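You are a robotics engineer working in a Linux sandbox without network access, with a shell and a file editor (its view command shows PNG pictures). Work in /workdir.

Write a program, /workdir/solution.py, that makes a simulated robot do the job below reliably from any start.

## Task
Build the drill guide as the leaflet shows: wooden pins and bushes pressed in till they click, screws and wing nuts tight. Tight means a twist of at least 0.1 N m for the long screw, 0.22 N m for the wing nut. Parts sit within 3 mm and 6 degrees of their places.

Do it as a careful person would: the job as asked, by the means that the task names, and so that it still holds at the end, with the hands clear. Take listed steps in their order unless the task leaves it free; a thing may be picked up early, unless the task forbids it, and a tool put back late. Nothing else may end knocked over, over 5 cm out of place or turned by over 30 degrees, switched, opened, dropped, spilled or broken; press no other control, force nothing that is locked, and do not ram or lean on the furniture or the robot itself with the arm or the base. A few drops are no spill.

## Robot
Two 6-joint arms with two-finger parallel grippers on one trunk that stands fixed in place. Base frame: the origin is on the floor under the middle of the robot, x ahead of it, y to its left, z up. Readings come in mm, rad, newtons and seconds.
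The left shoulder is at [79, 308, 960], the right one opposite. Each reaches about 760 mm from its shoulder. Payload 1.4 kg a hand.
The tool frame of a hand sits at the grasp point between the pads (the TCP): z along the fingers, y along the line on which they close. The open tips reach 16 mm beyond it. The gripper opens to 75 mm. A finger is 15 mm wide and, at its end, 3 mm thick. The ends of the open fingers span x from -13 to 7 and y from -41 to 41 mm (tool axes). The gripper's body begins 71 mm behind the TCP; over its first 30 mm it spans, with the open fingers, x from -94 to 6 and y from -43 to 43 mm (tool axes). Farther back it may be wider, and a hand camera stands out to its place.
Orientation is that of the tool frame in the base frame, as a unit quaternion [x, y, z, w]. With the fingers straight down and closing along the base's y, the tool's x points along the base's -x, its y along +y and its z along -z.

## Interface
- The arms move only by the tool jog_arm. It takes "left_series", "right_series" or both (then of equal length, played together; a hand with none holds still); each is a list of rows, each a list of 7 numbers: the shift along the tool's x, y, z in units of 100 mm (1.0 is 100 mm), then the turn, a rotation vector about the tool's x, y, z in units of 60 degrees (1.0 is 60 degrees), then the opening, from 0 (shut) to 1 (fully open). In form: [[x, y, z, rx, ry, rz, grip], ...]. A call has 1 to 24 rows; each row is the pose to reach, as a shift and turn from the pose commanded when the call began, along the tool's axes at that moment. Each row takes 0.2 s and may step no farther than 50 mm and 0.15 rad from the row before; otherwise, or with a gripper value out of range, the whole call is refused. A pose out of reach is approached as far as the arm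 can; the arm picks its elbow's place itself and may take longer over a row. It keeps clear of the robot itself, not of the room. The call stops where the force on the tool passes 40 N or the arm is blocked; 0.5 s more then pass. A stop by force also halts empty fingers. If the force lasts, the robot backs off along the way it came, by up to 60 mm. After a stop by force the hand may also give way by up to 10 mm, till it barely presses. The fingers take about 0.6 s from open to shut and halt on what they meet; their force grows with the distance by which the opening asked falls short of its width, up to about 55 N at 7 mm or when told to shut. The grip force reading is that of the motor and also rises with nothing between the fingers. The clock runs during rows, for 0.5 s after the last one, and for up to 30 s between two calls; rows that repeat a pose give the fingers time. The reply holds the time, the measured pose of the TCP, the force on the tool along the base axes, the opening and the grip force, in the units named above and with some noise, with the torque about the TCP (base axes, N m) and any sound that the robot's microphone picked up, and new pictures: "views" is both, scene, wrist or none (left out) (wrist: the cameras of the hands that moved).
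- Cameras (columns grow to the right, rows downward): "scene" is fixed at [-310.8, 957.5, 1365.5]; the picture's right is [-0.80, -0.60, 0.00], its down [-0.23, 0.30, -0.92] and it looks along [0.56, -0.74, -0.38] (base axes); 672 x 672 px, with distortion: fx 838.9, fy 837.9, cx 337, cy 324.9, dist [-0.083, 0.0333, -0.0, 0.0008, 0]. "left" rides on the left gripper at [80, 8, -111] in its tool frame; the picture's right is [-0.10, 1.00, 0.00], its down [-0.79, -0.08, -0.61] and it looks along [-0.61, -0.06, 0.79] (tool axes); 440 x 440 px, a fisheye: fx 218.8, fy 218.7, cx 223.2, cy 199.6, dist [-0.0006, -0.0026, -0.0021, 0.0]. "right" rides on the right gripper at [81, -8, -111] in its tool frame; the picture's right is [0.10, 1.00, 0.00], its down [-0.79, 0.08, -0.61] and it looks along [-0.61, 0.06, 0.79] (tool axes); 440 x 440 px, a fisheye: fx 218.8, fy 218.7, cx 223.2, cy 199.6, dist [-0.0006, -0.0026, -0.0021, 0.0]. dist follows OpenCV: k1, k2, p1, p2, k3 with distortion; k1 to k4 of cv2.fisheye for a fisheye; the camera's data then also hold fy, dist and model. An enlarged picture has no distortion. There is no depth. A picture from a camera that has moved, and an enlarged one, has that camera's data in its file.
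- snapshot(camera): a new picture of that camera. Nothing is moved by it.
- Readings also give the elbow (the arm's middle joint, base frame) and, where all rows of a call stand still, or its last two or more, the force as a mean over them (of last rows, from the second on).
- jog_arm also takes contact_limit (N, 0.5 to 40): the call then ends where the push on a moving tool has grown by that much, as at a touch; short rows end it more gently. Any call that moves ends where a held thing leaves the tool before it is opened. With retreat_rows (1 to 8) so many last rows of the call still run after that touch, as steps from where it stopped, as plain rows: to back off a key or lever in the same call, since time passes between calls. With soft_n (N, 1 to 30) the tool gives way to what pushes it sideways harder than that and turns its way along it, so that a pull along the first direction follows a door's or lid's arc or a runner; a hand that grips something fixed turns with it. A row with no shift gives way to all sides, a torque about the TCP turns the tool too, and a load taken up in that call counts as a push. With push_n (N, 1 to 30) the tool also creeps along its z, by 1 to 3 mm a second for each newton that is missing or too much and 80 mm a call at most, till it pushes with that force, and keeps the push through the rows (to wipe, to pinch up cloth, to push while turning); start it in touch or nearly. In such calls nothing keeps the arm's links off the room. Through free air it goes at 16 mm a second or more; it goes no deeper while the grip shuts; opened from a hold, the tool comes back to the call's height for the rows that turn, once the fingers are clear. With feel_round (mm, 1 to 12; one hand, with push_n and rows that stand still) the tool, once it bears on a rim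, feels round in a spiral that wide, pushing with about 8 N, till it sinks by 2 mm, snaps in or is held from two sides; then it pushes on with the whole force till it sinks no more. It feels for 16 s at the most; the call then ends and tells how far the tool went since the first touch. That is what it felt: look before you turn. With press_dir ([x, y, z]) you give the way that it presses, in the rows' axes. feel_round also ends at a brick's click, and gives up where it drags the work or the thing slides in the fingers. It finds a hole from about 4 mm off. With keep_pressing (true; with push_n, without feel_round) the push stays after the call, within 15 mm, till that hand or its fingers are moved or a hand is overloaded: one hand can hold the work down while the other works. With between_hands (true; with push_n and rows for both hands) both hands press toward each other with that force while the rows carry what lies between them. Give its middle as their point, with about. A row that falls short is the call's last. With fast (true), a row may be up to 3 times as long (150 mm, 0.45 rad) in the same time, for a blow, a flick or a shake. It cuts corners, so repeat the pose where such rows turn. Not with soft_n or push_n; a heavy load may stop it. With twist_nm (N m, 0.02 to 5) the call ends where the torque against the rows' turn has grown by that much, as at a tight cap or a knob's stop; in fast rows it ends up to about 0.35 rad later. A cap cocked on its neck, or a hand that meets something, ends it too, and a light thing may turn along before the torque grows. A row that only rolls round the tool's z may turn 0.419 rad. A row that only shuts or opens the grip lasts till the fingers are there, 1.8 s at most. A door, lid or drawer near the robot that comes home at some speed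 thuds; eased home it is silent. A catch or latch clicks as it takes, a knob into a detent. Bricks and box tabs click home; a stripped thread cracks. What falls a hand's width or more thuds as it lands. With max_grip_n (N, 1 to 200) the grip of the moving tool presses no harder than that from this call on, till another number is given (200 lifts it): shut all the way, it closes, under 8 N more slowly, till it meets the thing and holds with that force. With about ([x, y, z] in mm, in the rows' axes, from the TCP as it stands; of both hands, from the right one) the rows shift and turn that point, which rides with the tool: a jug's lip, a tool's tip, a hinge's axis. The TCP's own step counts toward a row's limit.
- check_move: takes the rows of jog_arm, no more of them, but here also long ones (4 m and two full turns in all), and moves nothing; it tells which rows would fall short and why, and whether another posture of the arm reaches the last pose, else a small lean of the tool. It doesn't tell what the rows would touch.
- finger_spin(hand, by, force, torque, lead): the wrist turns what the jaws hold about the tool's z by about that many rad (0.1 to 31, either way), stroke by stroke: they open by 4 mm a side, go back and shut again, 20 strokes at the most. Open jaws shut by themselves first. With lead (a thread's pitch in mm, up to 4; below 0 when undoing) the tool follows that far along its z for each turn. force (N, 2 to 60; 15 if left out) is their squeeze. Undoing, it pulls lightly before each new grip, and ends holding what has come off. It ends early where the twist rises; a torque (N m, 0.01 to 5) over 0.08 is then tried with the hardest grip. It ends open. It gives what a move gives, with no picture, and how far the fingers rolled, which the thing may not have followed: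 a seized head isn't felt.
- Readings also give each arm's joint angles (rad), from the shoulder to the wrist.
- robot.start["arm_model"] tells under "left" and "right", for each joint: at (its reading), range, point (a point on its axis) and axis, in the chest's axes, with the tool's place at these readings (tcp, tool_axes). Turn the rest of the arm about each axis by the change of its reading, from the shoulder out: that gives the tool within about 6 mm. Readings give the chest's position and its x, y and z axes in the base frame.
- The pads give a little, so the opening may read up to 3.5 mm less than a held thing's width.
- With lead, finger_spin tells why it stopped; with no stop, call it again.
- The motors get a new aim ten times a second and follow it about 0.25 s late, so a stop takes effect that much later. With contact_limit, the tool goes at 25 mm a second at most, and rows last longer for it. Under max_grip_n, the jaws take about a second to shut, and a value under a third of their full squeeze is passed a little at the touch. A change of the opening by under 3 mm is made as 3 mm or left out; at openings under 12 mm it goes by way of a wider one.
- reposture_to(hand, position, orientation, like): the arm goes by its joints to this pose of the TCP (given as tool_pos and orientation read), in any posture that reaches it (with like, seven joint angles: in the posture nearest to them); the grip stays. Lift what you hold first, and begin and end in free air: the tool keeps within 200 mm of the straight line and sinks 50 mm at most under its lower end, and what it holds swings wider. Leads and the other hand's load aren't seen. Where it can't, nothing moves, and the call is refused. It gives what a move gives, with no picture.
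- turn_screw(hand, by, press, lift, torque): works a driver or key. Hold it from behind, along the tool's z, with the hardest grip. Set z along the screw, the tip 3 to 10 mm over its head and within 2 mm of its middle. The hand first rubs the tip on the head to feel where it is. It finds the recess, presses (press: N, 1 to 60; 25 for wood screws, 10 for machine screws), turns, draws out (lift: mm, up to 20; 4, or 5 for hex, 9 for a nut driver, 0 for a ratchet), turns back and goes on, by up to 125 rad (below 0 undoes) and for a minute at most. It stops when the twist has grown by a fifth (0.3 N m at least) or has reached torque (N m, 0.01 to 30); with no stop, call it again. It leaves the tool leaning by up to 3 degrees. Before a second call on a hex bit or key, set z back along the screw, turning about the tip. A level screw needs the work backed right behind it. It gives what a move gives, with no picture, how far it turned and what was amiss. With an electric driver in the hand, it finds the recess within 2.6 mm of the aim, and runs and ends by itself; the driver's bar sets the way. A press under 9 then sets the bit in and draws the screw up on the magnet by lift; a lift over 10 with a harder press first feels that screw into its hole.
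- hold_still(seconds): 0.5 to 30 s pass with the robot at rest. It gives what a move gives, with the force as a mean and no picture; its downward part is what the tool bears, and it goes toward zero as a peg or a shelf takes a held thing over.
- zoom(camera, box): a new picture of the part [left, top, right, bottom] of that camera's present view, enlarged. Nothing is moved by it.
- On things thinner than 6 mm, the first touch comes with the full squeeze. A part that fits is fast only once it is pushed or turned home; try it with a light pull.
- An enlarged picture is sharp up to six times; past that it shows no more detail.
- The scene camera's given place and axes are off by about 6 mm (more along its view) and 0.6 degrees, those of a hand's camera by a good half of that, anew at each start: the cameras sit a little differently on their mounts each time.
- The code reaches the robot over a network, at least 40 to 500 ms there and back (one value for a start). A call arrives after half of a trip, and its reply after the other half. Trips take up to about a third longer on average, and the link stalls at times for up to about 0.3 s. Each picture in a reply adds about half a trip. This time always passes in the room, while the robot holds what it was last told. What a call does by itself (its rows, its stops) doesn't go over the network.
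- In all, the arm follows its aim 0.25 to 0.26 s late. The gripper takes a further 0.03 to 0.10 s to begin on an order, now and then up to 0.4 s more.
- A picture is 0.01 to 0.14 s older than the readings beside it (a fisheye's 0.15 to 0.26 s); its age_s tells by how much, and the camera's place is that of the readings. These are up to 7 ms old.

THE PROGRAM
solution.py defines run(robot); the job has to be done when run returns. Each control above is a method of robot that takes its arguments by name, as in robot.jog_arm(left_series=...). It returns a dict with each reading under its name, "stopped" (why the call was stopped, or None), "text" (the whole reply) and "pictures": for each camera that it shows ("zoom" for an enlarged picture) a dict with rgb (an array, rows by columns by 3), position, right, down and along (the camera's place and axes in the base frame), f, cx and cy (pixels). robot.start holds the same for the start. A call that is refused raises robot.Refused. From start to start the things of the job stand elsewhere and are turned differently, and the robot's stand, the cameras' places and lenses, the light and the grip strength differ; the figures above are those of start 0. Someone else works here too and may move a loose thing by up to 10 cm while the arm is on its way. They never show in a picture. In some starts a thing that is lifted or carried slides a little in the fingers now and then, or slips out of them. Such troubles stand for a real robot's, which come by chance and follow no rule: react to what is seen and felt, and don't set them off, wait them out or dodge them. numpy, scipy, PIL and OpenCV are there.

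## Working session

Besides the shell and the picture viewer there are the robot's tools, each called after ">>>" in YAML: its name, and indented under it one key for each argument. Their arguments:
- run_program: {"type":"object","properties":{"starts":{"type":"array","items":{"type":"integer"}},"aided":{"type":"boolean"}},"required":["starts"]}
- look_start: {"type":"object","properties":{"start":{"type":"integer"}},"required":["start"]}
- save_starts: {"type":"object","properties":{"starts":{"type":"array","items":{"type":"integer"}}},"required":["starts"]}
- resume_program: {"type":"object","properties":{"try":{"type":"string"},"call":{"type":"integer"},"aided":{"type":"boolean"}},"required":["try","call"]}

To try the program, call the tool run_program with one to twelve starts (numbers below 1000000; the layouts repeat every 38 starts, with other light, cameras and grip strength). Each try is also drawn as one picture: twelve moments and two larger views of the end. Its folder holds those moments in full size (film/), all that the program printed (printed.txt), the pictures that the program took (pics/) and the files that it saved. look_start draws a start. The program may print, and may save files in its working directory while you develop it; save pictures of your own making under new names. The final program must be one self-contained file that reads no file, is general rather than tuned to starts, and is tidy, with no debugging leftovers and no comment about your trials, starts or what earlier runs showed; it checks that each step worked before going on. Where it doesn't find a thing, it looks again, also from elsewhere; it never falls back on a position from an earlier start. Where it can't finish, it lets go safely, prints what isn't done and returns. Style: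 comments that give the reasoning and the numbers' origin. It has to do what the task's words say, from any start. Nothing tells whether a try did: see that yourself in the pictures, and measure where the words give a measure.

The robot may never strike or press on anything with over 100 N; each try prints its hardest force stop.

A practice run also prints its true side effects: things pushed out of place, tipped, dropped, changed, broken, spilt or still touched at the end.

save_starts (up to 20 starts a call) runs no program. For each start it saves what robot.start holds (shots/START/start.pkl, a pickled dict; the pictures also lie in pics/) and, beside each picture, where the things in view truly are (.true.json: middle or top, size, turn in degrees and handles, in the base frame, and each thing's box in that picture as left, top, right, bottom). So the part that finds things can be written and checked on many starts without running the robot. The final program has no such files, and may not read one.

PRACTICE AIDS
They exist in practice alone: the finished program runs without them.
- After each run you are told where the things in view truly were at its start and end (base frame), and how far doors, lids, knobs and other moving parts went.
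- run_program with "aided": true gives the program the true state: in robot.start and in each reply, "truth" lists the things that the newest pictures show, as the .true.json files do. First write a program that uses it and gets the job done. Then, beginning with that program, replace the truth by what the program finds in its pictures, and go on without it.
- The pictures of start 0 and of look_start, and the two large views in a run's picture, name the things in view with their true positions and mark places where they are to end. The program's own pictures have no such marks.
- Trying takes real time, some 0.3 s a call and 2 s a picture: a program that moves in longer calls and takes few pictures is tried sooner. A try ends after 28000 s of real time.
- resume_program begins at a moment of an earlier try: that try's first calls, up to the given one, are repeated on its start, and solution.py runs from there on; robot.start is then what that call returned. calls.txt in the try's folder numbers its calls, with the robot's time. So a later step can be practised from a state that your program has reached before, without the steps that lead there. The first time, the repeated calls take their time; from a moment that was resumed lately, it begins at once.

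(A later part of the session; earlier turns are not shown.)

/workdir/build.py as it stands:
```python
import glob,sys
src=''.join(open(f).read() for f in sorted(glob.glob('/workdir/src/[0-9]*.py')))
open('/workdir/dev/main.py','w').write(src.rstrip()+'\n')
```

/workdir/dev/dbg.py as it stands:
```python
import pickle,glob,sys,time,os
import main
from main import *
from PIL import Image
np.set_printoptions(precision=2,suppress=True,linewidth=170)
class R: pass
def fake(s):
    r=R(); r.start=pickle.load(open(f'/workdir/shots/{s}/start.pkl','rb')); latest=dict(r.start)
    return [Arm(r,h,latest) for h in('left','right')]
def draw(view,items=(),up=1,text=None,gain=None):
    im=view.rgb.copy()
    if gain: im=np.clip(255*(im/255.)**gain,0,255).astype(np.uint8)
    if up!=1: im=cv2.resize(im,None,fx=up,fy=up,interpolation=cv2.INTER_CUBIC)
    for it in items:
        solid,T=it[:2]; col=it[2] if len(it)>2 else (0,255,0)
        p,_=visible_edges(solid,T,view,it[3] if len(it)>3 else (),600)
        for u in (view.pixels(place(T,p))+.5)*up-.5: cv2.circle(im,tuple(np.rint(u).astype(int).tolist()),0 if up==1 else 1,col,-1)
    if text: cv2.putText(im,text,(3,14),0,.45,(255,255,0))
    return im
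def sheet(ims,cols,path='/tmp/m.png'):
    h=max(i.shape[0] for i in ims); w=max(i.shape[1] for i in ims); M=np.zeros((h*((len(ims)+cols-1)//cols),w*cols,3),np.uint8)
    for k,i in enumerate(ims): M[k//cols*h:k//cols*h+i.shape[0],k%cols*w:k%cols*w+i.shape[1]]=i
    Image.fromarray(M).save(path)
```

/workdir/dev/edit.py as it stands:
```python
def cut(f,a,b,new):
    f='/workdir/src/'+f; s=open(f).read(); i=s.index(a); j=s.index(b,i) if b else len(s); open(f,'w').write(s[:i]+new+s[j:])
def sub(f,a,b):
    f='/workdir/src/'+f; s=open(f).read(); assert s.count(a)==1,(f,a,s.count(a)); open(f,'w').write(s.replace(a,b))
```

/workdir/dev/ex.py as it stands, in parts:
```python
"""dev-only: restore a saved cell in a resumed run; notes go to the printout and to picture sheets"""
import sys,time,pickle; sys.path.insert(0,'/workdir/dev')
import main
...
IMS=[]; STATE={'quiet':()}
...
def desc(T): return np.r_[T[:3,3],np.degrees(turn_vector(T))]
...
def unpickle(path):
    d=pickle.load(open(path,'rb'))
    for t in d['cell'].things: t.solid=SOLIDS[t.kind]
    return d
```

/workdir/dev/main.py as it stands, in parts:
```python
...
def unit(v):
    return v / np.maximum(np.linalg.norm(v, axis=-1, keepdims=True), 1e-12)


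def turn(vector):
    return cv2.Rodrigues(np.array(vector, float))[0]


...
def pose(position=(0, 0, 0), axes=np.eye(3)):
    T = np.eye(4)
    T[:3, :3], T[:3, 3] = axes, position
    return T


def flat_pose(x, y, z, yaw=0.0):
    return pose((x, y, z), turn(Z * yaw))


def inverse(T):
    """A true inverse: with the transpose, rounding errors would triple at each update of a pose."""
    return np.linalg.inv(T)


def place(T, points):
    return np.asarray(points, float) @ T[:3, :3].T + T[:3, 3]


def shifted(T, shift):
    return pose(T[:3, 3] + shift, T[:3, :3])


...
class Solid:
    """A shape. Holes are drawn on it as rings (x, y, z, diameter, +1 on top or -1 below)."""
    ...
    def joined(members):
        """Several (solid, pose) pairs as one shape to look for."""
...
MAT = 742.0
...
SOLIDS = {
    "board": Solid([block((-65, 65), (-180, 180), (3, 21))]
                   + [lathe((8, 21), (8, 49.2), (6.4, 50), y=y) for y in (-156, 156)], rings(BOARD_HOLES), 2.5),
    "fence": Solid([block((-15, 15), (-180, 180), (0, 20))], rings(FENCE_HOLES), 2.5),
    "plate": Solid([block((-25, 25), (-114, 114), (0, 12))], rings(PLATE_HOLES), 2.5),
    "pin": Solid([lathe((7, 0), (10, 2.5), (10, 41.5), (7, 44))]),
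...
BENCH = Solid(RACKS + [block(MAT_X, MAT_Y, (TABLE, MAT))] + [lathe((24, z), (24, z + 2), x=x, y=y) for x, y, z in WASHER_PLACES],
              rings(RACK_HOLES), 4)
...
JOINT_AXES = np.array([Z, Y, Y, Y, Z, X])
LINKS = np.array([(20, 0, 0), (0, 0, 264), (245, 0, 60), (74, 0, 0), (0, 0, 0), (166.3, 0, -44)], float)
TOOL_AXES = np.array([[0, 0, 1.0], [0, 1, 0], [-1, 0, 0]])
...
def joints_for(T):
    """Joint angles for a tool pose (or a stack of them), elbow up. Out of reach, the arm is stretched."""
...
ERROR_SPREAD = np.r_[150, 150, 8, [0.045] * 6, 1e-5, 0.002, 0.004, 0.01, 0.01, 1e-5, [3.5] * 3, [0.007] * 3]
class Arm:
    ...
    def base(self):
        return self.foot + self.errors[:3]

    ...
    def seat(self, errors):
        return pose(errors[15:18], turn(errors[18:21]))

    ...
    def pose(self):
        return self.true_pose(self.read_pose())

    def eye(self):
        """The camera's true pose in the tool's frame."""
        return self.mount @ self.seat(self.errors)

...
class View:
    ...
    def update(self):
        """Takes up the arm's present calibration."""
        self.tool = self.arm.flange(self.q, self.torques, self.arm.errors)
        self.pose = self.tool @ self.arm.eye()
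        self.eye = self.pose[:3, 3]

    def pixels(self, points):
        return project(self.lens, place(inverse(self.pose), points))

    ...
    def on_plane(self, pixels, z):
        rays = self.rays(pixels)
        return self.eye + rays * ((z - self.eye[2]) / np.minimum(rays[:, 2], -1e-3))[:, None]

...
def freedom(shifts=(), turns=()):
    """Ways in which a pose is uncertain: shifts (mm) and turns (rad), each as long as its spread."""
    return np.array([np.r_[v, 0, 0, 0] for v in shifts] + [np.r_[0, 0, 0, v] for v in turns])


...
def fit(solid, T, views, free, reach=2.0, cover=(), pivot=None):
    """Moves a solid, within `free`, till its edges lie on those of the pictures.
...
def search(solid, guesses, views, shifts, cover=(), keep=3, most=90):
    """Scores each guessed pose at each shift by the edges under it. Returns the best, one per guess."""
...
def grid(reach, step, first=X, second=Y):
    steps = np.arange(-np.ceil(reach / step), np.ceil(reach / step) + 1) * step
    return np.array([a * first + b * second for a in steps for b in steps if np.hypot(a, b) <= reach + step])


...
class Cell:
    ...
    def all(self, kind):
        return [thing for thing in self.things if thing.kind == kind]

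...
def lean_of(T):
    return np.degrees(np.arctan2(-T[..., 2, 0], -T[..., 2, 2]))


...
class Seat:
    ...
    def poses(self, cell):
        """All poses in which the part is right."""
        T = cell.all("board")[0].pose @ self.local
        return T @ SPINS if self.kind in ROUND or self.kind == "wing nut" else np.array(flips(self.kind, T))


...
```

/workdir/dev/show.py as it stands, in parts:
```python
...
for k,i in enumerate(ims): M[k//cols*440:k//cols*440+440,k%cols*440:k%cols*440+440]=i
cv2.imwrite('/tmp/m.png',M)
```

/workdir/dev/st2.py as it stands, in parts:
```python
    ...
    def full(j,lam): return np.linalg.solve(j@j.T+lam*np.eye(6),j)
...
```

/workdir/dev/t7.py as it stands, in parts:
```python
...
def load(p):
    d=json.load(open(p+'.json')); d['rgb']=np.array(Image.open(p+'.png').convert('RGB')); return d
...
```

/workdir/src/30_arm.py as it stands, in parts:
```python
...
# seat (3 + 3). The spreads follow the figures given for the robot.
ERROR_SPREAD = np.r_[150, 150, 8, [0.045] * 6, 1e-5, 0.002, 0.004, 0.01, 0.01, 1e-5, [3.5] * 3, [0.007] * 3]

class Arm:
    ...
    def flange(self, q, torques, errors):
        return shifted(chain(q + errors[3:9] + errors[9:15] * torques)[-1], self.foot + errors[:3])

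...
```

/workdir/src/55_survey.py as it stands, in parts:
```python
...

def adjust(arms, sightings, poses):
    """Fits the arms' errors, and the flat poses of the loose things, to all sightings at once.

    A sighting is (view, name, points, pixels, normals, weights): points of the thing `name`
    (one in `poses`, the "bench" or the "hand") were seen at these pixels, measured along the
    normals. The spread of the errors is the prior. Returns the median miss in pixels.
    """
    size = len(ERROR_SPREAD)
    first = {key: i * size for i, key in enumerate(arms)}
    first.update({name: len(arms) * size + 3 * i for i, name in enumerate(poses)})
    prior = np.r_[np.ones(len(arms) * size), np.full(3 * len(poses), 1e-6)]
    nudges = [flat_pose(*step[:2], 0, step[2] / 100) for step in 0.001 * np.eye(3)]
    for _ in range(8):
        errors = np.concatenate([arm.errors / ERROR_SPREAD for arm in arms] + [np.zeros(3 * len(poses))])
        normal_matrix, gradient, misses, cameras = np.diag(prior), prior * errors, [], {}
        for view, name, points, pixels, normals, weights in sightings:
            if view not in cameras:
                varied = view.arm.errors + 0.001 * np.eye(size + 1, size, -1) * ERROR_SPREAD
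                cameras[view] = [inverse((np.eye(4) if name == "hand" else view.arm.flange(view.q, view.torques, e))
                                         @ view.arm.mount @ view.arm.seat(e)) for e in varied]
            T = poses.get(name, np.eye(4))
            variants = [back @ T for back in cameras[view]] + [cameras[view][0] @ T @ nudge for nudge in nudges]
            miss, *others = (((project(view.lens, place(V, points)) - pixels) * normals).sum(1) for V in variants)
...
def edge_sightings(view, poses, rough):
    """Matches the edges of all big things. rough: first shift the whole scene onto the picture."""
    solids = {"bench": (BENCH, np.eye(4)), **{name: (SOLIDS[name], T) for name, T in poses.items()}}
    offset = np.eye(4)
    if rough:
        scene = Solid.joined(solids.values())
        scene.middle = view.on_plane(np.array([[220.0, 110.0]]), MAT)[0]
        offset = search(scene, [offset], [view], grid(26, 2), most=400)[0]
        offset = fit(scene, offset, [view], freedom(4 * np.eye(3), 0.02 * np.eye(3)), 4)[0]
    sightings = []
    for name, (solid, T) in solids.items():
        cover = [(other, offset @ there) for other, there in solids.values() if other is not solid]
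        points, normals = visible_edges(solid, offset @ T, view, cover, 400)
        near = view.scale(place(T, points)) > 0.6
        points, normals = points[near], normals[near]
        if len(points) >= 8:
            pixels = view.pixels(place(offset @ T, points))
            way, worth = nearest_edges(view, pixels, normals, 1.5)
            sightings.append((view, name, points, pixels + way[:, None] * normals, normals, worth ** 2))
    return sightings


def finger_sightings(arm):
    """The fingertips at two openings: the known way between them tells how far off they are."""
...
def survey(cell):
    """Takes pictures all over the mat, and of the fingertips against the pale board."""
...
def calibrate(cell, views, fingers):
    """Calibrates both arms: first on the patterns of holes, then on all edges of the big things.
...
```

```bash
cd /workdir; cat > dev/t15.py <<'EOF'
# free camera pose per view
from ex import *
import os; os.chdir('/tmp')
d=unpickle('/workdir/runs/057_start1/wide.pk'); cell,views=d['cell'],d['views']
truth={'board':flat_pose(570,-112,742),'fence':flat_pose(455,-112,742),'plate':flat_pose(385,-112,742)}
print({k:desc(cell.all(k)[0].pose) for k in truth})
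scene=Solid.joined([(BENCH,np.eye(4))]+[(SOLIDS[k],T) for k,T in truth.items()])
out=[]
for v in views:
    scene.middle=v.on_plane(np.array([[220.,150.]]),MAT+10)[0]
    if np.linalg.norm(scene.middle-v.eye)>250: scene.middle=v.eye+unit(scene.middle-v.eye)*250
    T=search(scene,[np.eye(4)],[v],grid(14,1.2,v.pose[:3,0],v.pose[:3,1]),most=400)[0]
    T,s=fit(scene,T,[v],freedom(6*np.eye(3),.04*np.eye(3)),4)
    T,s=fit(scene,T,[v],freedom(6*np.eye(3),.04*np.eye(3)),1.5)
    true=inverse(T)@v.tool; q=joints_for(shifted(true,-v.arm.base()))
    out.append((v.arm.name,v.q,v.torques,true@v.arm.eye(),s,(true-v.tool)[:3,3],q-v.q,lean_of(v.tool)))
    v.field=None
pickle.dump(out,open('/tmp/free.pk','wb'))
for o in sorted(out,key=lambda o:(o[0],o[1][3])): print(o[0][0],'%.2f'%o[4],'lean %3d'%o[7],np.degrees(o[1]).round().astype(int),o[2]*10,'|',o[5],np.degrees(o[6]))
EOF
cd dev; OMP_NUM_THREADS=1 python t15.py
```

```text
{'board': array([ 569.3, -112.7,  742. ,    0. ,    0. ,   -0.3]), 'fence': array([ 454.7, -112.6,  742. ,    0. ,    0. ,   -0.2]), 'plate': array([ 384.4, -113.2,  742. ,    0. ,    0. ,    0. ])}
l 0.54 lean  54 [  0  13  68 -32 -40  37] [ 0.  47.5 28.9  8.7  2.2 -0. ] | [ 2.2  2.7 -7. ] [ 0.4  2.1  2.1 -4.5 -0.1 -1. ]
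l 0.59 lean  43 [ -4   0  72 -19 -26  30] [ 0.  35.1 34.5  8.   1.4 -0. ] | [ 1.3  1.8 -5.7] [ 0.2  1.5  2.6 -4.4  0.1 -1.1]
l 0.58 lean  40 [  5  10  54   8 -38  62] [ 0.  51.6 36.3  3.9  2.3  0. ] | [ 1.4  3.1 -3.7] [ 0.7  0.6  2.3 -2.8 -0.3 -0.3]
l 0.70 lean  26 [-11   0  56   9  -6  11] [ 0.  42.2 42.9  5.3  0.2  0. ] | [ 0.8  1.2 -3.5] [-0.1 -0.1  2.8 -3.2  0.4 -1.3]
l 0.66 lean  41 [-53  49 -14  13   0   1] [  0.  120.3  56.5   9.1  -0.   -0. ] | [-0.1 -0.9  0.8] [-0.7 -0.3  3.5 -3.   1.1 -1.1]
l 0.78 lean  27 [-59  32  17  14   5  -9] [ 0.  91.2 47.2  5.7 -0.2 -0. ] | [ 1.5 -1.6 -3.7] [-0.6  0.5  2.4 -2.8  1.1 -1.4]
l 0.51 lean  53 [  9  13  49  19 -54  80] [ 0.  54.2 35.4  1.8  3.7 -0. ] | [ 1.   2.3 -3.4] [ 0.5  0.7  2.2 -2.5 -0.  -0.3]
l 0.71 lean  13 [-14  15  41  21   1  -8] [ 0.  61.3 39.3  1.9  0.1  0. ] | [ 0.3 -0.7 -3. ] [-0.6 -0.   2.6 -2.9  0.5 -1.4]
l 0.71 lean  14 [-15  17  38  22  -5  21] [ 0.  65.4 40.1  2.1  0.   0. ] | [ 0.5  0.4 -2.7] [-0.3 -0.   2.5 -2.6  0.4 -1.2]
l 0.73 lean  31 [-56  29   7  22  -3   6] [ 0.  94.9 53.9  6.8  0.2 -0. ] | [ 0.7 -0.  -1.6] [-0.6 -0.2  3.2 -2.8  1.2 -1.5]
l 0.72 lean  10 [-16  19  35  27  -3  15] [ 0.  66.9 39.6  1.  -0.1  0. ] | [ 0.4  1.5 -2. ] [-0.1 -0.3  2.6 -2.7  0.4 -1.2]
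l 0.76 lean -27 [-41  27  37  30  27  83] [ 0.  69.4 30.9 -1.3 -3.9  0. ] | [ 1.1  0.2 -3.7] [-0.4  0.8  1.6 -2.2  0.3 -1.6]
l 0.74 lean  15 [-19  19  36  32  14 -74] [ 0.  65.8 38.8  0.4  0.  -0. ] | [ 1.  -1.7 -2.5] [-0.8  0.5  1.6 -1.9  0.6 -1.6]
l 0.74 lean  16 [-13  -1  42  33  -3   7] [ 0.  47.  47.9  2.8  0.1  0. ] | [-1.3  1.  -1.2] [-0.3 -1.2  3.3 -2.8  0.5 -1.4]
l 0.70 lean  -6 [  -2   12   43   35   -8 -101] [ 0.  56.1 38.9  0.5  2.2 -0. ] | [ 1.8  1.5 -1.7] [-0.1 -0.   2.2 -2.6  0.6 -1.1]
l 0.69 lean -22 [ 14  20  38  35 -23 -83] [ 0.  63.9 35.1 -1.1  3.6 -0. ] | [ 2.5  1.2 -0.8] [-0.3  0.3  1.5 -1.9  0.8 -1.2]
l 0.55 lean  40 [  8   1  44  35 -41  75] [ 0.  47.  45.7  2.2  2.6  0. ] | [-0.5  3.4 -1.3] [ 0.8 -0.5  2.9 -2.2 -0.2 -0.2]
l 0.71 lean -21 [  13   -6   55   36  -21 -107] [ 0.  34.4 43.8  2.   3.4 -0. ] | [ 1.1  1.8 -0.6] [ 0.2 -0.   2.  -2.   0.4 -0.6]
l 0.80 lean -27 [-41  27  38  36  26  69] [ 0.  66.6 28.7 -3.2 -3.7  0. ] | [ 1.3 -0.4 -3.5] [-0.4  0.8  1.4 -2.3  0.2 -1.6]
l 0.76 lean  11 [-12  18  31  36  10 -61] [ 0.  67.6 41.8  0.5  0.3 -0. ] | [ 0.8 -1.3 -1.4] [-0.8  0.1  2.  -2.1  0.7 -1.6]
l 0.68 lean  -1 [-21  22  32  37   1  76] [ 0.  69.6 38.5 -0.5 -1.6  0. ] | [ 0.7  0.5 -2. ] [-0.3  0.   2.2 -2.4  0.3 -1.1]
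l 0.74 lean  -1 [ -9  22  33  37  -2 -47] [ 0.  68.2 37.  -1.5  1.3 -0. ] | [ 1.4 -0.6 -2.1] [-0.7 -0.1  2.3 -2.9  0.9 -1.5]
l 0.77 lean -24 [-35  28  34  40  22  63] [ 0.  69.3 30.1 -3.7 -3.3  0. ] | [ 1.2 -0.1 -3.1] [-0.4  0.6  1.7 -2.6  0.3 -1.7]
l 0.78 lean  -2 [ -6  28  23  41  -2 -40] [ 0.  78.1 38.7 -1.7  1.2  0. ] | [ 1.2 -0.5 -1.1] [-0.6 -0.2  2.4 -2.7  0.8 -1.6]
l 0.69 lean  -5 [-24  20  31  42   5  72] [ 0.  68.4 39.2 -1.2 -1.9  0. ] | [ 0.7  1.2 -1.7] [-0.1 -0.1  2.2 -2.3  0.1 -1.2]
l 0.67 lean  -4 [-24  28  24  42   3  50] [ 0.  77.6 38.3 -1.8 -1.4  0. ] | [ 0.3  0.3 -1.3] [-0.3 -0.2  2.5 -2.6  0.2 -1.2]
l 0.54 lean  38 [  6  17  35  44 -39 101] [ 0.  62.9 38.2 -1.4  2.4 -0. ] | [ 1.3  2.8 -1.4] [ 0.4  0.2  2.  -2.   0.2 -0.2]
l 0.76 lean  10 [-15   8  32  44   7 -47] [ 0.  57.6 46.4  0.7  0.4  0. ] | [-0.5 -0.  -0.3] [-0.6 -0.6  2.5 -2.1  0.8 -1.7]
l 0.61 lean  -9 [-24  28  26  45   5  38] [ 0.  74.7 35.4 -3.4 -1.4  0. ] | [ 0.5  0.8 -2.2] [-0.3 -0.6  3.1 -3.7  0.5 -1.4]
l 0.76 lean -17 [-35  25  28  45  15  66] [ 0.  72.1 36.4 -2.7 -2.8  0. ] | [ 0.8 -1.1 -1.7] [-0.6  0.2  1.9 -2.3  0.2 -1.4]
l 0.70 lean -16 [  9   5  41  45 -17 -89] [ 0.  50.5 42.7 -0.2  3.1 -0. ] | [ 1.   1.3 -0.3] [-0.  -0.2  2.1 -2.1  0.5 -0.9]
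l 0.80 lean -26 [-46  27  31  45  24  64] [ 0.  70.6 32.4 -3.9 -3.5  0. ] | [ 0.8 -0.5 -2.9] [-0.4  0.6  1.7 -2.4  0.3 -1.7]
l 0.64 lean  22 [ -22   16   33   46   22 -101] [ 0.  63.5 40.1 -1.1 -0.7 -0. ] | [ 1.8 -0.4 -1.9] [-0.5  0.5  1.6 -1.9  0.5 -1.8]
l 0.70 lean  -9 [-21  30  21  47   5  40] [ 0.  79.4 37.2 -3.2 -1.5  0. ] | [ 1.   1.1 -1.6] [-0.1 -0.1  2.4 -2.8  0.2 -1.3]
l 0.76 lean   5 [ -6   9  31  49   4 -69] [ 0.  58.3 45.6 -0.1  1.  -0. ] | [ 0.4 -0.7  0.7] [-0.7 -0.3  1.9 -1.6  0.7 -1.6]
l 0.74 lean  -8 [ -3  11  31  50  -9 -76] [ 0.  59.4 43.9 -0.9  2.3  0. ] | [ 1.1 -0.1  0.9] [-0.5 -0.2  1.8 -1.7  0.8 -1.4]
l 0.74 lean  -1 [-25  14  26  51   1  83] [ 0.  65.3 45.1 -0.4 -1.6  0. ] | [ 0.1  1.6 -0.8] [-0.1 -0.4  2.5 -2.2  0.1 -1.1]
l 0.70 lean   7 [-16   8  31  51  -8  89] [ 0.  57.8 45.7 -0.1 -0.7  0. ] | [-0.1  0.9 -0.2] [-0.2 -0.5  2.4 -2.   0.3 -1. ]
l 0.73 lean   2 [-19  19  17  52  -2  30] [ 0.  73.9 46.2 -0.7 -0.6  0. ] | [-0.8  1.7 -0.1] [-0.2 -0.8  3.  -2.6  0.4 -1.4]
l 0.70 lean  20 [-53  48 -18  53  19 -67] [  0.  112.3  50.1   1.4  -0.5  -0. ] | [ 0.   0.1 -0.2] [-0.7  0.1  2.5 -2.1  1.  -1.7]
l 0.76 lean -10 [  1  22  17  59  -7 -36] [ 0.  74.2 42.1 -3.5  1.5  0. ] | [1.4 0.3 0.7] [-0.4 -0.2  2.  -2.2  0.6 -1.3]
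l 0.54 lean  47 [ 19  20  24  63 -46 112] [ 0.  69.  40.7 -3.4  3.  -0. ] | [ 0.4  4.1 -0.1] [ 0.7  0.   2.2 -1.8  0.2  0.4]
l 0.75 lean  -7 [-12  30   4  64  -3 -15] [ 0.  85.8 44.1 -3.5  0.7  0. ] | [0.6 1.4 0.7] [-0.2 -0.6  2.7 -2.7  0.5 -1.3]
l 0.72 lean   9 [-40  55 -43  68   1 -10] [  0.  121.1  51.9   1.2   0.1   0. ] | [-3.8  1.7  2.2] [-0.7 -2.   5.9 -3.9  0.8 -1.5]
l 0.81 lean -10 [ -33   70  -55   70  -10 -111] [  0.  131.8  52.4   1.7   2.4   0. ] | [-1.3  1.2  3.8] [-0.6 -1.4  5.  -3.3  1.2 -1.3]
r 0.47 lean  52 [ 30  28  43 -36   0   2] [ 0.  78.2 39.1 11.7 -0.  -0. ] | [-1.3 -1.3 -4.4] [ 0.5 -0.3  1.8  0.6 -2.  -1.1]
r 0.46 lean  47 [ 16  18  51 -26  19 -16] [ 0.  64.8 38.3 10.  -1.  -0. ] | [-2.7  0.6 -3.1] [ 0.4 -0.7  2.   0.7 -1.4 -0.9]
r 0.52 lean  47 [ 20  21  47 -26 -17  18] [ 0.  69.9 39.2 10.1  0.9 -0.1] | [-2.7  1.8 -3.2] [ 1.  -0.5  1.7  1.2 -1.9 -0.8]
r 0.50 lean  51 [ 15  23  37 -11  38 -35] [ 0.  76.6 43.9  8.7 -2.1  0. ] | [-0.6 -0.5 -1.8] [ 0.  -0.8  2.2  0.5 -1.2 -0.9]
r 0.56 lean  34 [ 39  17  44  -6  11 -14] [ 0.  66.8 41.9  7.5 -0.6 -0. ] | [-0.8 -0.3 -3.5] [ 0.6 -0.6  1.9  0.6 -1.9 -0.8]
r 0.56 lean  41 [  8   0  67  -5  35 -45] [ 0.  36.6 36.9  6.2 -2.1 -0. ] | [-2.6  0.5 -1.8] [ 0.1 -1.1  1.8  1.  -1.1 -0.9]
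r 0.56 lean  33 [ 30  10  53  -5  17 -23] [ 0.  55.  40.3  6.9 -0.9 -0. ] | [-1.  -0.6 -2.7] [ 0.4 -0.8  1.8  0.9 -1.7 -0.7]
r 0.48 lean  52 [  9  12  39  -1  41 -39] [ 0.  66.4 48.6  8.4 -2.3  0. ] | [ 0.1  1.4 -0.4] [ 0.2 -0.9  2.1  0.7 -1.  -0.8]
r 0.56 lean  33 [23 19 34  1 -4  8] [ 0.  74.5 46.8  7.8  0.1 -0. ] | [-0.3  0.4 -1.2] [ 0.6 -0.9  2.   0.9 -1.9 -0.7]
r 0.57 lean  48 [ 58  37   1   3  21 -17] [  0.  106.9  56.6  10.4  -1.1  -0. ] | [ 0.2  1.4 -3.3] [ 0.5 -0.5  2.7  0.3 -2.1 -1.2]
r 0.57 lean  38 [19  5 41  3  2 -1] [ 0.  59.1 51.7  8.8 -0.2 -0. ] | [0.3 1.2 1.4] [ 0.7 -1.4  2.   1.4 -1.9 -0.7]
r 0.60 lean  37 [ 26  28  26   4 -24  37] [ 0.  85.2 45.5  7.   1.2 -0.1] | [-1.4  3.1 -1.5] [ 1.1 -0.5  1.5  1.5 -1.9 -0.6]
r 0.53 lean  37 [ 31  -5  50   8 -14  22] [ 0.  43.9 51.2  8.   0.7 -0.1] | [0.2 2.8 0.5] [ 1.3 -0.7  1.3  2.  -2.4 -0.2]
r 0.53 lean  39 [ 27 -18  61   9  16 -17] [ 0.  26.8 52.9  8.4 -0.9 -0. ] | [-0.1  2.7  1.1] [ 1.3 -1.6  1.8  1.3 -2.3 -0.3]
r 0.56 lean  39 [ 14  22  30  14  35 -53] [ 0.  76.8 45.   5.2 -2.1 -0. ] | [-0.4 -0.6 -1.4] [-0.1 -1.   2.2  0.6 -0.9 -1. ]
r 0.54 lean  27 [ 34   9  43  16 -18  42] [ 0.  57.6 44.2  4.7  0.7 -0.1] | [-1.   1.7 -1.4] [ 1.2 -0.4  1.1  2.  -2.1 -0. ]
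r 0.56 lean  24 [35 23 24 18 -9 23] [ 0.  80.6 47.4  5.1  0.2 -0.1] | [-0.9  1.1 -1.2] [ 0.7 -0.7  1.7  1.4 -1.9 -0.5]
r 0.52 lean  33 [ 43  35  11  23 -28  56] [ 0.  95.8 47.2  4.5  1.5 -0.1] | [-1.9  3.1 -2.4] [ 1.1  0.   1.1  1.9 -2.  -0.3]
r 0.53 lean  37 [ 66  58 -32  27 -18  27] [  0.  129.   57.5   8.    0.9  -0.1] | [-1.2  1.1 -3.4] [ 0.6 -0.1  2.2  0.9 -2.  -1.2]
r 0.65 lean  13 [44 23 23 28  3 -8] [ 0.  78.2 45.6  2.7 -0.1 -0. ] | [-1.   0.9 -2.5] [ 0.8 -0.8  2.1  0.6 -2.  -0.5]
r 0.54 lean  30 [ 47  30  13  28 -26  59] [ 0.  90.3 47.9  4.   1.3 -0.1] | [-0.8  1.7 -2.2] [ 0.9 -0.   1.1  1.9 -2.  -0.3]
r 0.54 lean  25 [ 44  14  25  30 -18  44] [ 0.  70.  50.3  4.4  0.7 -0.1] | [-1.4  2.2 -1.3] [ 1.2 -0.8  2.   1.2 -2.3 -0.2]
r 0.60 lean  15 [ 15   1  38  34   7 -20] [ 0.  50.2 48.9  3.1 -0.2 -0. ] | [0.1 1.1 1.9] [ 0.6 -1.5  1.6  1.7 -1.4 -0.4]
r 0.52 lean  42 [ 17  24  32  36  43 -95] [ 0.  71.4 36.7 -0.5 -2.8  0. ] | [-1.7  0.9 -1.7] [ 0.1 -0.8  1.7  0.7 -1.  -0.9]
r 0.58 lean  29 [ 65  62 -40  37  -7  16] [  0.  131.2  56.9   6.7   0.3  -0.1] | [-2.5  0.4 -1.8] [ 0.6 -0.5  2.4  1.3 -1.5 -1. ]
r 0.57 lean  19 [ 33  21  15  38  14 -40] [ 0.  80.5 50.2  3.2 -0.4  0. ] | [-0.5  2.8 -0.8] [ 0.7 -0.9  1.9  0.9 -1.4 -0.6]
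r 0.51 lean  44 [ -1  33  18  40  46 -94] [ 0.  85.8 39.8 -0.3 -3.1  0. ] | [-0.6  1.4 -0.4] [-0.1 -0.7  1.6  1.1 -0.6 -1.3]
r 0.56 lean  22 [ 22  15  35  41  24 -94] [ 0.  62.1 41.  -0.1 -0.9  0. ] | [-0.7  1.8 -1. ] [ 0.4 -0.7  1.2  1.4 -0.9 -0.8]
r 0.62 lean  -1 [ 29  35  11  44   0 -32] [ 0.  90.1 41.9 -1.1  0.8  0. ] | [-1.1  1.6 -1.5] [ 0.6 -0.8  1.8  0.8 -1.1 -0.6]
r 0.65 lean -21 [ 48  37  16  46 -18 -61] [ 0.  87.  36.5 -2.9  3.   0. ] | [-0.6 -0.2 -2.7] [ 0.4 -0.3  1.3  1.  -0.9 -0.5]
r 0.59 lean -15 [12 14 30 49 16 79] [ 0.  62.9 43.1 -0.9 -3.  -0. ] | [1.3 2.5 0.6] [ 0.7 -0.2  0.3  2.3 -1.7 -0.4]
r 0.65 lean  36 [ 22  45  -6  49  38 -89] [  0.  105.8  46.6   0.6  -2.3   0. ] | [ 0.5 -0.4 -0.9] [-0.1 -0.8  2.2  0.7 -0.9 -1. ]
r 0.65 lean -17 [ 46  22  21  52 -16 -71] [ 0.  74.  43.1 -1.5  3.   0. ] | [-0.8  3.2 -0.9] [ 0.9 -0.4  1.2  1.3 -0.9 -0.3]
r 0.67 lean   5 [ 32  28   5  52   5 -51] [ 0.  88.2 48.4  0.4  0.7  0. ] | [ 0.2  1.2 -0.9] [ 0.4 -0.8  1.8  1.  -1.1 -0.6]
r 0.76 lean  -3 [  9  47 -11  53   5  70] [  0.  108.4  46.6  -0.3  -1.9  -0.1] | [-1.   2.8  0. ] [ 0.7 -0.8  1.7  1.3 -1.6 -0.6]
r 0.65 lean  10 [ 32  59 -36  54   0  10] [  0.  124.4  52.    1.9  -0.2  -0. ] | [-2.2  1.8 -0.3] [ 0.6 -1.1  3.   0.6 -1.6 -0.7]
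r 0.64 lean  15 [ 28  35   3  54 -14 108] [ 0.  94.3 45.9 -0.2 -0.  -0.1] | [-1.   3.8 -1.1] [ 1.   0.1  0.4  2.5 -1.5 -0.1]
r 0.50 lean  32 [ 53  25  11  60 -31 103] [ 0.  81.4 45.8 -1.1  1.7 -0. ] | [-1.   3.7 -2.1] [ 1.2  0.7 -0.   2.9 -1.5  0.8]
r 0.60 lean  37 [  10   48  -11   65   36 -113] [  0.  106.5  43.9  -2.7  -2.2   0. ] | [ 0.8  1.5 -1.6] [ 0.  -0.3  1.3  1.1 -0.7 -1.1]
r 0.67 lean  -6 [ 33  45 -22  68  -5 -58] [  0.  108.3  49.   -1.1   1.7   0. ] | [-0.1  0.7 -0.2] [ 0.3 -1.2  2.6  0.4 -0.8 -0.7]
r 0.56 lean  52 [   2   48   -9   69   51 -114] [  0.  104.8  42.   -3.8  -3.4   0. ] | [ 0.6  1.8 -0.9] [ 0.1 -0.5  1.7  0.8 -0.7 -1.1]
r 0.65 lean -32 [ 39  55 -11  71 -18 -31] [  0.  105.3  36.5  -7.4   2.3   0. ] | [-1.1  0.  -2.3] [ 0.4 -0.5  1.6  0.7 -0.9 -0.4]
r 0.66 lean  -6 [ 38  47 -26  73   0  -8] [  0.  109.6  47.6  -2.6   0.2  -0. ] | [-1.4  2.8 -1.8] [ 0.8 -0.9  2.3  0.4 -1.5 -0.4]
r 0.65 lean -12 [ 40  59 -36  76   4  13] [  0.  118.2  46.   -4.   -0.7  -0. ] | [-0.4  0.7 -2.7] [ 0.4 -0.8  2.5  0.2 -1.7 -0.4]
r 0.64 lean -20 [ 46  62 -36  82  -6 -17] [  0.  117.9  43.9  -5.9   1.    0. ] | [-2.1  1.9 -3. ] [ 0.7 -0.9  2.6 -0.  -1.3 -0.4]
```

```bash
cd /workdir; cat > dev/t16.py <<'EOF'
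from ex import *
np.set_printoptions(precision=3)
d=unpickle('/workdir/runs/057_start1/wide.pk'); cell=d['cell']; out=pickle.load(open('/tmp/free.pk','rb'))
PTS=np.array([(0,0,130.),(80,0,130),(0,-80,130),(-80,0,130)])
def chain2(q,dl):
    R,p=np.eye(3),np.zeros(3)
    for a,ax,l in zip(q,JOINT_AXES,LINKS+dl):
        R=R@turn(ax*a); p=p+R@l
    return pose(p,R@TOOL_AXES)
for arm in cell.arms:
    data=[o for o in out if o[0]==arm.name]
    def model(e,x,o,terms):
        q,tq=o[1],o[2]; dq=e[3:9]+e[9:15]*tq; k=0; dl=np.zeros((6,3))
        for t in terms:
            if t=='gain': dq=dq+x[k:k+6]*.01*(q-[0,.5,.3,.6,0,0]); k+=6
            if t=='sin': dq=dq+x[k:k+6]*.01*np.sin(q)+x[k+6:k+12]*.01*np.cos(q); k+=12
            if t=='sin2': dq=dq+x[k:k+6]*.01*np.sin(2*q)+x[k+6:k+12]*.01*np.cos(2*q); k+=12
            if t=='play': dq=dq+x[k:k+6]*.01*np.tanh(tq/.05); k+=6
            if t=='link': dl=x[k:k+18].reshape(6,3)*2; k+=18
        return shifted(chain2(q+dq,dl),arm.foot+e[:3])@arm.mount@arm.seat(e)
    for terms in ((),('gain',),('play',),('link',),('sin',),('sin2',),('gain','play')):
        n=sum({'gain':6,'sin':12,'sin2':12,'play':6,'link':18}[t] for t in terms)
        def res(p,prior=True):
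            e=p[:21]*ERROR_SPREAD; r=np.array([place(model(e,p[21:],o,terms),PTS)-place(o[3],PTS) for o in data])
            return np.r_[r.ravel()/1.,p] if prior else r
        s=least_squares(res,np.r_[arm.errors/ERROR_SPREAD,np.zeros(n)],loss='soft_l1'); r=res(s.x,False)[:,0]
        print(arm.name,terms,'rms',r.std(0),'max',abs(r).max(0),'cost %.0f'%s.cost)
        if len(terms)<2 and terms not in(('link',),): print('    ',(s.x[:21]*ERROR_SPREAD)[2:],'|',s.x[21:])
EOF
cd dev; OMP_NUM_THREADS=1 python t16.py
```

```text
left () rms [0.538 0.629 0.564] max [1.33  1.303 1.973] cost 82
     [-0.46  -0.001 -0.019  0.007 -0.002  0.004 -0.015 -0.     0.002  0.     0.009  0.001 -0.    -0.743 -3.811 -1.948 -0.003  0.     0.   ] | []
left ('gain',) rms [0.482 0.592 0.463] max [1.209 1.455 1.529] cost 71
     [-0.418 -0.008 -0.023 -0.005  0.     0.004 -0.019  0.     0.003  0.001  0.009 -0.001  0.    -0.7   -3.846 -1.846 -0.003  0.     0.   ] | [-0.691 -0.444  0.742  0.468 -0.438  0.061]
left ('play',) rms [0.495 0.634 0.566] max [1.252 1.255 1.998] cost 79
     [-0.823 -0.001 -0.019  0.007 -0.001  0.004 -0.015 -0.     0.002  0.     0.006  0.004  0.    -0.756 -3.649 -2.072 -0.003 -0.    -0.   ] | [-0.    -0.087  0.035  0.139 -0.121 -0.109]
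left ('link',) rms [0.466 0.577 0.412] max [1.226 1.388 1.109] cost 66
left ('sin',) rms [0.414 0.591 0.467] max [1.29  1.444 1.511] cost 67
     [-0.822  0.003 -0.037  0.001 -0.008  0.005 -0.019 -0.     0.003  0.001  0.009 -0.002  0.    -0.682 -3.925 -1.738 -0.003  0.     0.   ] | [-0.16   0.216  0.702  0.867 -0.399  0.072 -0.973  1.095 -0.577  0.535 -0.021 -0.004]
left ('sin2',) rms [0.379 0.598 0.492] max [1.156 1.413 1.606] cost 66
     [-0.546 -0.002 -0.027  0.    -0.003  0.005 -0.018 -0.     0.001  0.003  0.006 -0.003 -0.    -0.719 -3.966 -1.675 -0.003  0.    -0.   ] | [ 0.191  1.058  0.197  0.253 -0.345 -0.038 -0.237  0.074 -0.521  0.028 -0.038  0.027]
left ('gain', 'play') rms [0.459 0.594 0.462] max [1.331 1.441 1.535] cost 69
right () rms [0.581 0.856 0.845] max [1.255 1.918 2.059] cost 145
     [-2.355  0.002 -0.026  0.01   0.033 -0.011 -0.014  0.     0.002  0.001  0.007  0.015  0.     3.403 -2.841 -3.816  0.001 -0.009 -0.013] | []
right ('gain',) rms [0.579 0.847 0.841] max [1.304 1.824 1.974] cost 143
     [-1.775  0.002 -0.025  0.013  0.031 -0.011 -0.014  0.     0.002  0.001  0.01   0.01   0.     3.38  -2.88  -3.687  0.001 -0.009 -0.012] | [-0.113 -0.405 -0.139  0.225 -0.326  0.153]
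right ('play',) rms [0.562 0.839 0.838] max [1.075 1.88  2.159] cost 140
     [-2.089  0.002 -0.024  0.01   0.033 -0.011 -0.014  0.     0.002  0.001  0.005  0.004  0.     3.436 -3.057 -3.615  0.001 -0.009 -0.013] | [ 0.    -0.106  0.051  0.178  0.303  0.749]
right ('link',) rms [0.567 0.856 0.839] max [1.378 1.807 2.351] cost 134
right ('sin',) rms [0.539 0.825 0.796] max [1.475 1.758 2.01 ] cost 134
     [-2.517  0.009 -0.03   0.02   0.024 -0.001 -0.014  0.     0.003 -0.001  0.009  0.011  0.     3.423 -2.659 -3.94   0.001 -0.008 -0.012] | [-0.689 -1.451 -0.432  0.49  -0.373  0.05  -0.542  0.486 -0.404  0.961 -1.055 -0.074]
right ('sin2',) rms [0.54  0.827 0.785] max [1.6   1.778 2.077] cost 129
     [-2.008  0.003 -0.032  0.016  0.029 -0.009 -0.014 -0.     0.003 -0.     0.011  0.006 -0.     3.419 -2.805 -3.845  0.001 -0.008 -0.012] | [-0.275 -0.462 -0.229  0.4   -0.435 -0.262  0.033  0.694 -0.092  0.032 -0.294 -0.131]
right ('gain', 'play') rms [0.562 0.823 0.838] max [1.136 1.749 2.08 ] cost 138
```

```bash
cd /workdir; cat > /tmp/e.py <<'EOF'
import sys; sys.path.insert(0,'/workdir/dev')
from edit import *
sub('55_survey.py','''    prior = np.r_[np.ones(len(arms) * size), np.full(3 * len(poses), 1e-6)]
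''','''    prior = np.diag(np.r_[np.ones(len(arms) * size), np.full(3 * len(poses), 1e-6)])
    for i in range(2 * len(arms) - 2):  # both arms stand on one trunk: their feet shift alike, within 1 mm
        prior[np.ix_([i, size + i], [i, size + i])] += ERROR_SPREAD[i] ** 2 * np.array([[1, -1], [-1, 1]])
''')
sub('55_survey.py','= np.diag(prior), prior * errors, [], {}','= prior.copy(), prior @ errors, [], {}')
sub('55_survey.py','normals, worth ** 2))\n    return sightings\n\n\ndef finger','normals, EDGE_WEIGHT * worth ** 2))\n    return sightings\n\n\ndef finger')
sub('55_survey.py','def adjust(','EDGE_WEIGHT = 0.1  # neighbouring points of an edge share their errors, so each counts for little\n\n\ndef adjust(')
sub('30_arm.py','np.r_[150, 150, 8, [0.045] * 6, 1e-5, 0.002, 0.004, 0.01, 0.01, 1e-5,','np.r_[150, 150, 1, [0.025] * 6, 1e-5, 0.002, 0.002, 0.008, 0.008, 1e-5,')
EOF
python /tmp/e.py; python build.py; cat > dev/t17.py <<'EOF'
from ex import *
np.set_printoptions(precision=3)
out=pickle.load(open('/tmp/free.pk','rb'))
def score(cell,poses):
    for arm in cell.arms:
        r=np.array([place(arm.flange(o[1],o[2],arm.errors)@arm.eye(),(0,0,130.))-place(o[3],(0,0,130.)) for o in out if o[0]==arm.name])
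        print('  ',arm.name,'mean',r.mean(0).round(1),'rms',r.std(0).round(1),'max',abs(r).max(0).round(1),arm.errors[:3].round(1),arm.errors[3:9],arm.errors[10:14],arm.errors[15:18].round(1))
    print('  ',[desc(T)[[0,1,5]].round(1).tolist() for T in poses.values()])
for w in map(float,sys.argv[1:]):
    main.EDGE_WEIGHT=w
    d=unpickle('../runs/014_start1/survey.pk'); cell,views,fingers=d['cell'],d['views'],d['fingers']
    fingers=[(v,n,p-(.7,0,1.5),*r) for v,n,p,*r in fingers]
    t0=time.time(); poses,miss,_=calibrate(cell,views,fingers); print(w,miss,time.time()-t0); score(cell,poses)
    for k in range(4): 
        s=[x for v in views for x in edge_sightings(v,poses,False)]; miss=adjust(cell.arms,s+fingers,poses); [v.update() for v in views]
    print(w,miss); score(cell,poses)
EOF
cd dev; OMP_NUM_THREADS=1 python t17.py 1 0.1 & cd /workdir/dev; OMP_NUM_THREADS=1 python t17.py 0.02 > /tmp/o2; wait; cat /tmp/o2
```

```text
1.0 0.48314467885905055 15.838930368423462
   left mean [-0.4 -0.8  0.3] rms [0.9 1.4 1.2] max [2.9 4.5 3.9] [106.1   0.8   2.3] [-0.009 -0.046  0.038 -0.019  0.01  -0.024] [ 0.003 -0.     0.012  0.017] [ 0.7 -3.7 -0.7]
   right mean [ 0.7 -1.2  1.3] rms [0.8 1.2 1.1] max [2.5 3.6 3.5] [112.8   1.2   0.3] [ 0.002 -0.027  0.001  0.028 -0.016 -0.016] [0.002 0.005 0.009 0.033] [ 2.8 -3.1 -2. ]
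   [[384.3, -112.9, 0.0], [569.3, -112.4, -0.3], [454.7, -112.3, -0.2]]
1.0 0.48204593684082025
   left mean [-0.4 -0.8  0.3] rms [0.9 1.4 1.2] max [2.9 4.6 3.9] [106.2   0.8   2.3] [-0.009 -0.047  0.039 -0.019  0.01  -0.024] [ 0.003 -0.     0.012  0.017] [ 0.7 -3.7 -0.7]
   right mean [ 0.7 -1.2  1.3] rms [0.8 1.2 1.1] max [2.5 3.6 3.5] [112.8   1.2   0.3] [ 0.002 -0.027  0.002  0.027 -0.016 -0.016] [0.002 0.005 0.009 0.032] [ 2.8 -3.1 -2. ]
   [[384.3, -112.9, 0.0], [569.3, -112.4, -0.3], [454.7, -112.3, -0.2]]
0.1 0.524068952909124 15.531853437423706
   left mean [ 0.4 -0.9 -0.4] rms [0.8 1.8 1.2] max [3.3 5.8 2.8] [108.1   1.2   0.5] [-0.011 -0.052  0.035 -0.015  0.008 -0.025] [0.003 0.001 0.009 0.013] [ 0.7 -3.6 -0.3]
   right mean [ 0.6 -0.5  1.4] rms [0.9 1.6 1.2] max [2.8 3.9 5.2] [111.    1.6   0.2] [-0.001 -0.018  0.     0.035 -0.012 -0.022] [0.001 0.003 0.015 0.009] [ 2.8 -3.4 -1.1]
   [[384.2, -112.0, -0.1], [569.1, -112.0, -0.2], [454.6, -111.7, -0.2]]
0.1 0.5224531814862614
   left mean [ 0.4 -0.9 -0.4] rms [0.8 1.8 1.2] max [3.3 5.9 2.8] [108.2   1.2   0.4] [-0.011 -0.052  0.035 -0.016  0.008 -0.025] [0.003 0.001 0.009 0.013] [ 0.7 -3.6 -0.3]
   right mean [ 0.6 -0.4  1.5] rms [0.9 1.6 1.3] max [2.7 3.9 5.5] [110.9   1.6   0.2] [-0.001 -0.016 -0.001  0.036 -0.013 -0.022] [0.001 0.003 0.015 0.008] [ 2.8 -3.5 -1.1]
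   [[384.2, -111.8, -0.0], [569.2, -112.0, -0.2], [454.6, -111.6, -0.2]]
0.02 0.6285092228078016 15.38779091835022
   left mean [ 2.  -0.8 -0.7] rms [0.8 1.8 1.4] max [4.1 5.8 3.5] [109.3   2.2   0.1] [-0.011 -0.03   0.023 -0.005  0.005 -0.024] [0.001 0.002 0.007 0.002] [ 0.8 -3.  -0.2]
   right mean [ 0.8 -0.   1.5] rms [1.  1.7 1.4] max [3.5 3.8 6.4] [110.1   2.2   0.2] [-0.004 -0.014  0.002  0.033 -0.011 -0.023] [0.001 0.002 0.015 0.002] [ 2.7 -3.1 -1. ]
   [[384.2, -111.8, -0.2], [569.0, -111.7, -0.3], [454.7, -111.4, -0.3]]
0.02 0.6296412259411219
   left mean [ 2.2 -0.9 -0.5] rms [0.8 1.8 1.4] max [4.  5.7 3.3] [109.2   2.3   0.1] [-0.012 -0.028  0.021 -0.003  0.005 -0.024] [0.001 0.001 0.007 0.001] [ 0.8 -3.  -0.2]
   right mean [0.8 0.2 1.5] rms [1.  1.7 1.5] max [3.5 3.7 6.9] [110.    2.3   0.2] [-0.004 -0.013  0.003  0.031 -0.011 -0.024] [0.001 0.002 0.015 0.001] [ 2.7 -3.1 -1. ]
   [[384.3, -112.1, -0.1], [569.1, -111.8, -0.3], [454.8, -111.6, -0.3]]
```

```bash
cd /workdir; cat > dev/t18.py <<'EOF'
from ex import *
import os; os.chdir('/tmp')
np.set_printoptions(precision=3)
d=unpickle('/workdir/runs/057_start1/wide.pk'); cell,views=d['cell'],d['views']
e=unpickle('/workdir/runs/014_start1/survey.pk'); fingers=[(v,n,p-(.7,0,1.5),*r) for v,n,p,*r in e['fingers']]
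for v in e['views']+[f[0] for f in fingers]: v.arm=cell.left if v.arm.name=='left' else cell.right
poses={'board':flat_pose(570,-112,742),'fence':flat_pose(455,-112,742),'plate':flat_pose(385,-112,742)}
main.EDGE_WEIGHT=.1
for rough in (1,1,0,0):
    s=[]
    for v in views: s+=edge_sightings(v,poses,rough); v.field=None
    miss=adjust(cell.arms,s+fingers,poses); [v.update() for v in views+e['views']]
    print(miss,[desc(T)[[0,1,5]].round(1).tolist() for T in poses.values()])
for arm in cell.arms: print(arm.errors[:3].round(1),arm.errors[3:9],arm.errors[10:14],arm.errors[15:18].round(1),arm.errors[18:])
pickle.dump([a.errors for a in cell.arms],open('/tmp/wide_errors.pk','wb'))
np.set_printoptions(precision=1)
for v in e['views']:
    S=edge_sightings(v,poses,False); txt=[]
    for _,name,p,px,n,w in S:
        m=((v.pixels(place(poses.get(name,np.eye(4)),p))-px)*n).sum(1); txt.append('%s n=%d w=%.2f miss=%.2f'%(name,len(p),np.sqrt(w*10).mean(),np.average(abs(m),weights=w)))
    print(v.arm.name[0],v.tool[:3,3],txt)
    im=draw(v,[(BENCH,np.eye(4))]+[(SOLIDS[k],T) for k,T in poses.items()],up=1); IMS.append(im)
sheet(IMS[:10],5,'/tmp/m.png'); sheet(IMS[10:],5,'/tmp/m2.png')
EOF
cd dev; OMP_NUM_THREADS=1 python t18.py
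```

```text
0.6324784104708603 [[569.2, -111.8, -0.1], [454.8, -111.9, -0.1], [384.5, -111.9, 0.0]]
0.6204730303412325 [[569.1, -111.8, -0.1], [454.8, -111.9, -0.1], [384.4, -111.9, 0.0]]
0.6113259732379306 [[569.0, -111.6, -0.2], [454.6, -111.8, -0.1], [384.2, -111.7, 0.0]]
0.6106087414295999 [[569.0, -111.5, -0.2], [454.6, -111.7, -0.1], [384.2, -111.6, 0.0]]
[104.5   2.3   0. ] [-0.006 -0.03   0.017 -0.003  0.005 -0.023] [0.002 0.    0.012 0.006] [ 1.  -3.9 -0.6] [-0.001 -0.006  0.001]
[107.7   2.2  -1.1] [-0.002 -0.01  -0.003  0.036 -0.017 -0.026] [0.001 0.001 0.01  0.009] [ 3.7 -3.9 -1.6] [ 0.001 -0.01   0.   ]
l [420.8 323.6 851.6] ['bench n=249 w=0.78 miss=0.46', 'board n=12 w=0.84 miss=0.33', 'fence n=83 w=0.82 miss=0.44']
l [506.1 334.8 847.2] ['bench n=247 w=0.80 miss=0.34', 'board n=17 w=0.87 miss=0.35', 'fence n=69 w=0.80 miss=0.22']
l [448.8 189.4 870.6] ['bench n=239 w=0.65 miss=0.64', 'board n=94 w=0.87 miss=0.32']
l [511.3 198.2 843.7] ['bench n=273 w=0.74 miss=0.49', 'board n=203 w=0.70 miss=0.51', 'fence n=195 w=0.77 miss=0.44']
l [410.4 170.8 849.4] ['bench n=243 w=0.67 miss=0.80', 'board n=43 w=0.70 miss=0.49', 'fence n=112 w=0.72 miss=0.86', 'plate n=136 w=0.74 miss=0.73']
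l [450.  199.4 879.5] ['bench n=307 w=0.77 miss=0.41', 'board n=36 w=0.79 miss=0.39', 'fence n=67 w=0.62 miss=0.50']
l [513.2  70.6 844.4] ['bench n=125 w=0.57 miss=0.68', 'board n=168 w=0.64 miss=0.64', 'fence n=223 w=0.73 miss=0.62', 'plate n=188 w=0.81 miss=0.51']
l [412.   22.5 846.8] ['bench n=188 w=0.72 miss=0.49', 'board n=190 w=0.66 miss=0.47', 'fence n=177 w=0.87 miss=0.39', 'plate n=296 w=0.74 miss=0.62']
l [454.7  42.8 863.5] ['bench n=51 w=0.28 miss=1.36', 'board n=251 w=0.74 miss=0.39', 'fence n=136 w=0.85 miss=0.37', 'plate n=191 w=0.63 miss=0.75']
l [476.2 -16.8 868.9] ['bench n=71 w=0.43 miss=0.51', 'board n=260 w=0.59 miss=0.68', 'fence n=240 w=0.76 miss=0.79', 'plate n=247 w=0.78 miss=0.68']
r [ 412.  -469.9  852.9] ['bench n=218 w=0.39 miss=1.22', 'board n=114 w=0.12 miss=0.94', 'fence n=193 w=0.08 miss=0.66', 'plate n=136 w=0.28 miss=1.44']
r [ 531.4 -460.6  845.1] ['bench n=160 w=0.34 miss=0.83', 'board n=167 w=0.23 miss=0.82', 'fence n=76 w=0.20 miss=1.10']
r [ 529.1 -345.1  845.5] ['bench n=137 w=0.52 miss=0.71', 'board n=206 w=0.34 miss=1.01', 'fence n=359 w=0.59 miss=0.65', 'plate n=120 w=0.71 miss=0.43']
r [ 417.3 -332.8  850.2] ['bench n=85 w=0.60 miss=0.67', 'board n=136 w=0.35 miss=0.90', 'fence n=151 w=0.21 miss=1.62', 'plate n=207 w=0.45 miss=1.09']
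r [ 457.4 -177.7  880.6] ['bench n=46 w=0.26 miss=0.42', 'board n=245 w=0.52 miss=0.77', 'fence n=298 w=0.43 miss=1.18', 'plate n=199 w=0.33 miss=1.28']
r [ 422.  -207.5  883. ] ['bench n=145 w=0.47 miss=0.65', 'board n=220 w=0.55 miss=0.58', 'fence n=220 w=0.70 miss=0.56', 'plate n=246 w=0.85 miss=0.47']
r [ 543.7 -168.4  861.9] ['bench n=30 w=0.50 miss=0.62', 'board n=273 w=0.60 miss=0.53', 'fence n=262 w=0.56 miss=0.48']
r [431.4 -99.5 861.2] ['bench n=39 w=0.53 miss=0.29', 'board n=324 w=0.54 miss=0.49', 'fence n=261 w=0.75 miss=0.42', 'plate n=283 w=0.80 miss=0.52']
r [465.6 -32.7 866.1] ['bench n=112 w=0.66 miss=0.60', 'board n=352 w=0.63 miss=0.34', 'fence n=217 w=0.83 miss=0.29', 'plate n=202 w=0.79 miss=0.64']
r [423.7  49.2 867.4] ['bench n=206 w=0.58 miss=0.50', 'board n=221 w=0.64 miss=0.45', 'fence n=284 w=0.74 miss=0.52', 'plate n=158 w=0.65 miss=0.74']
```

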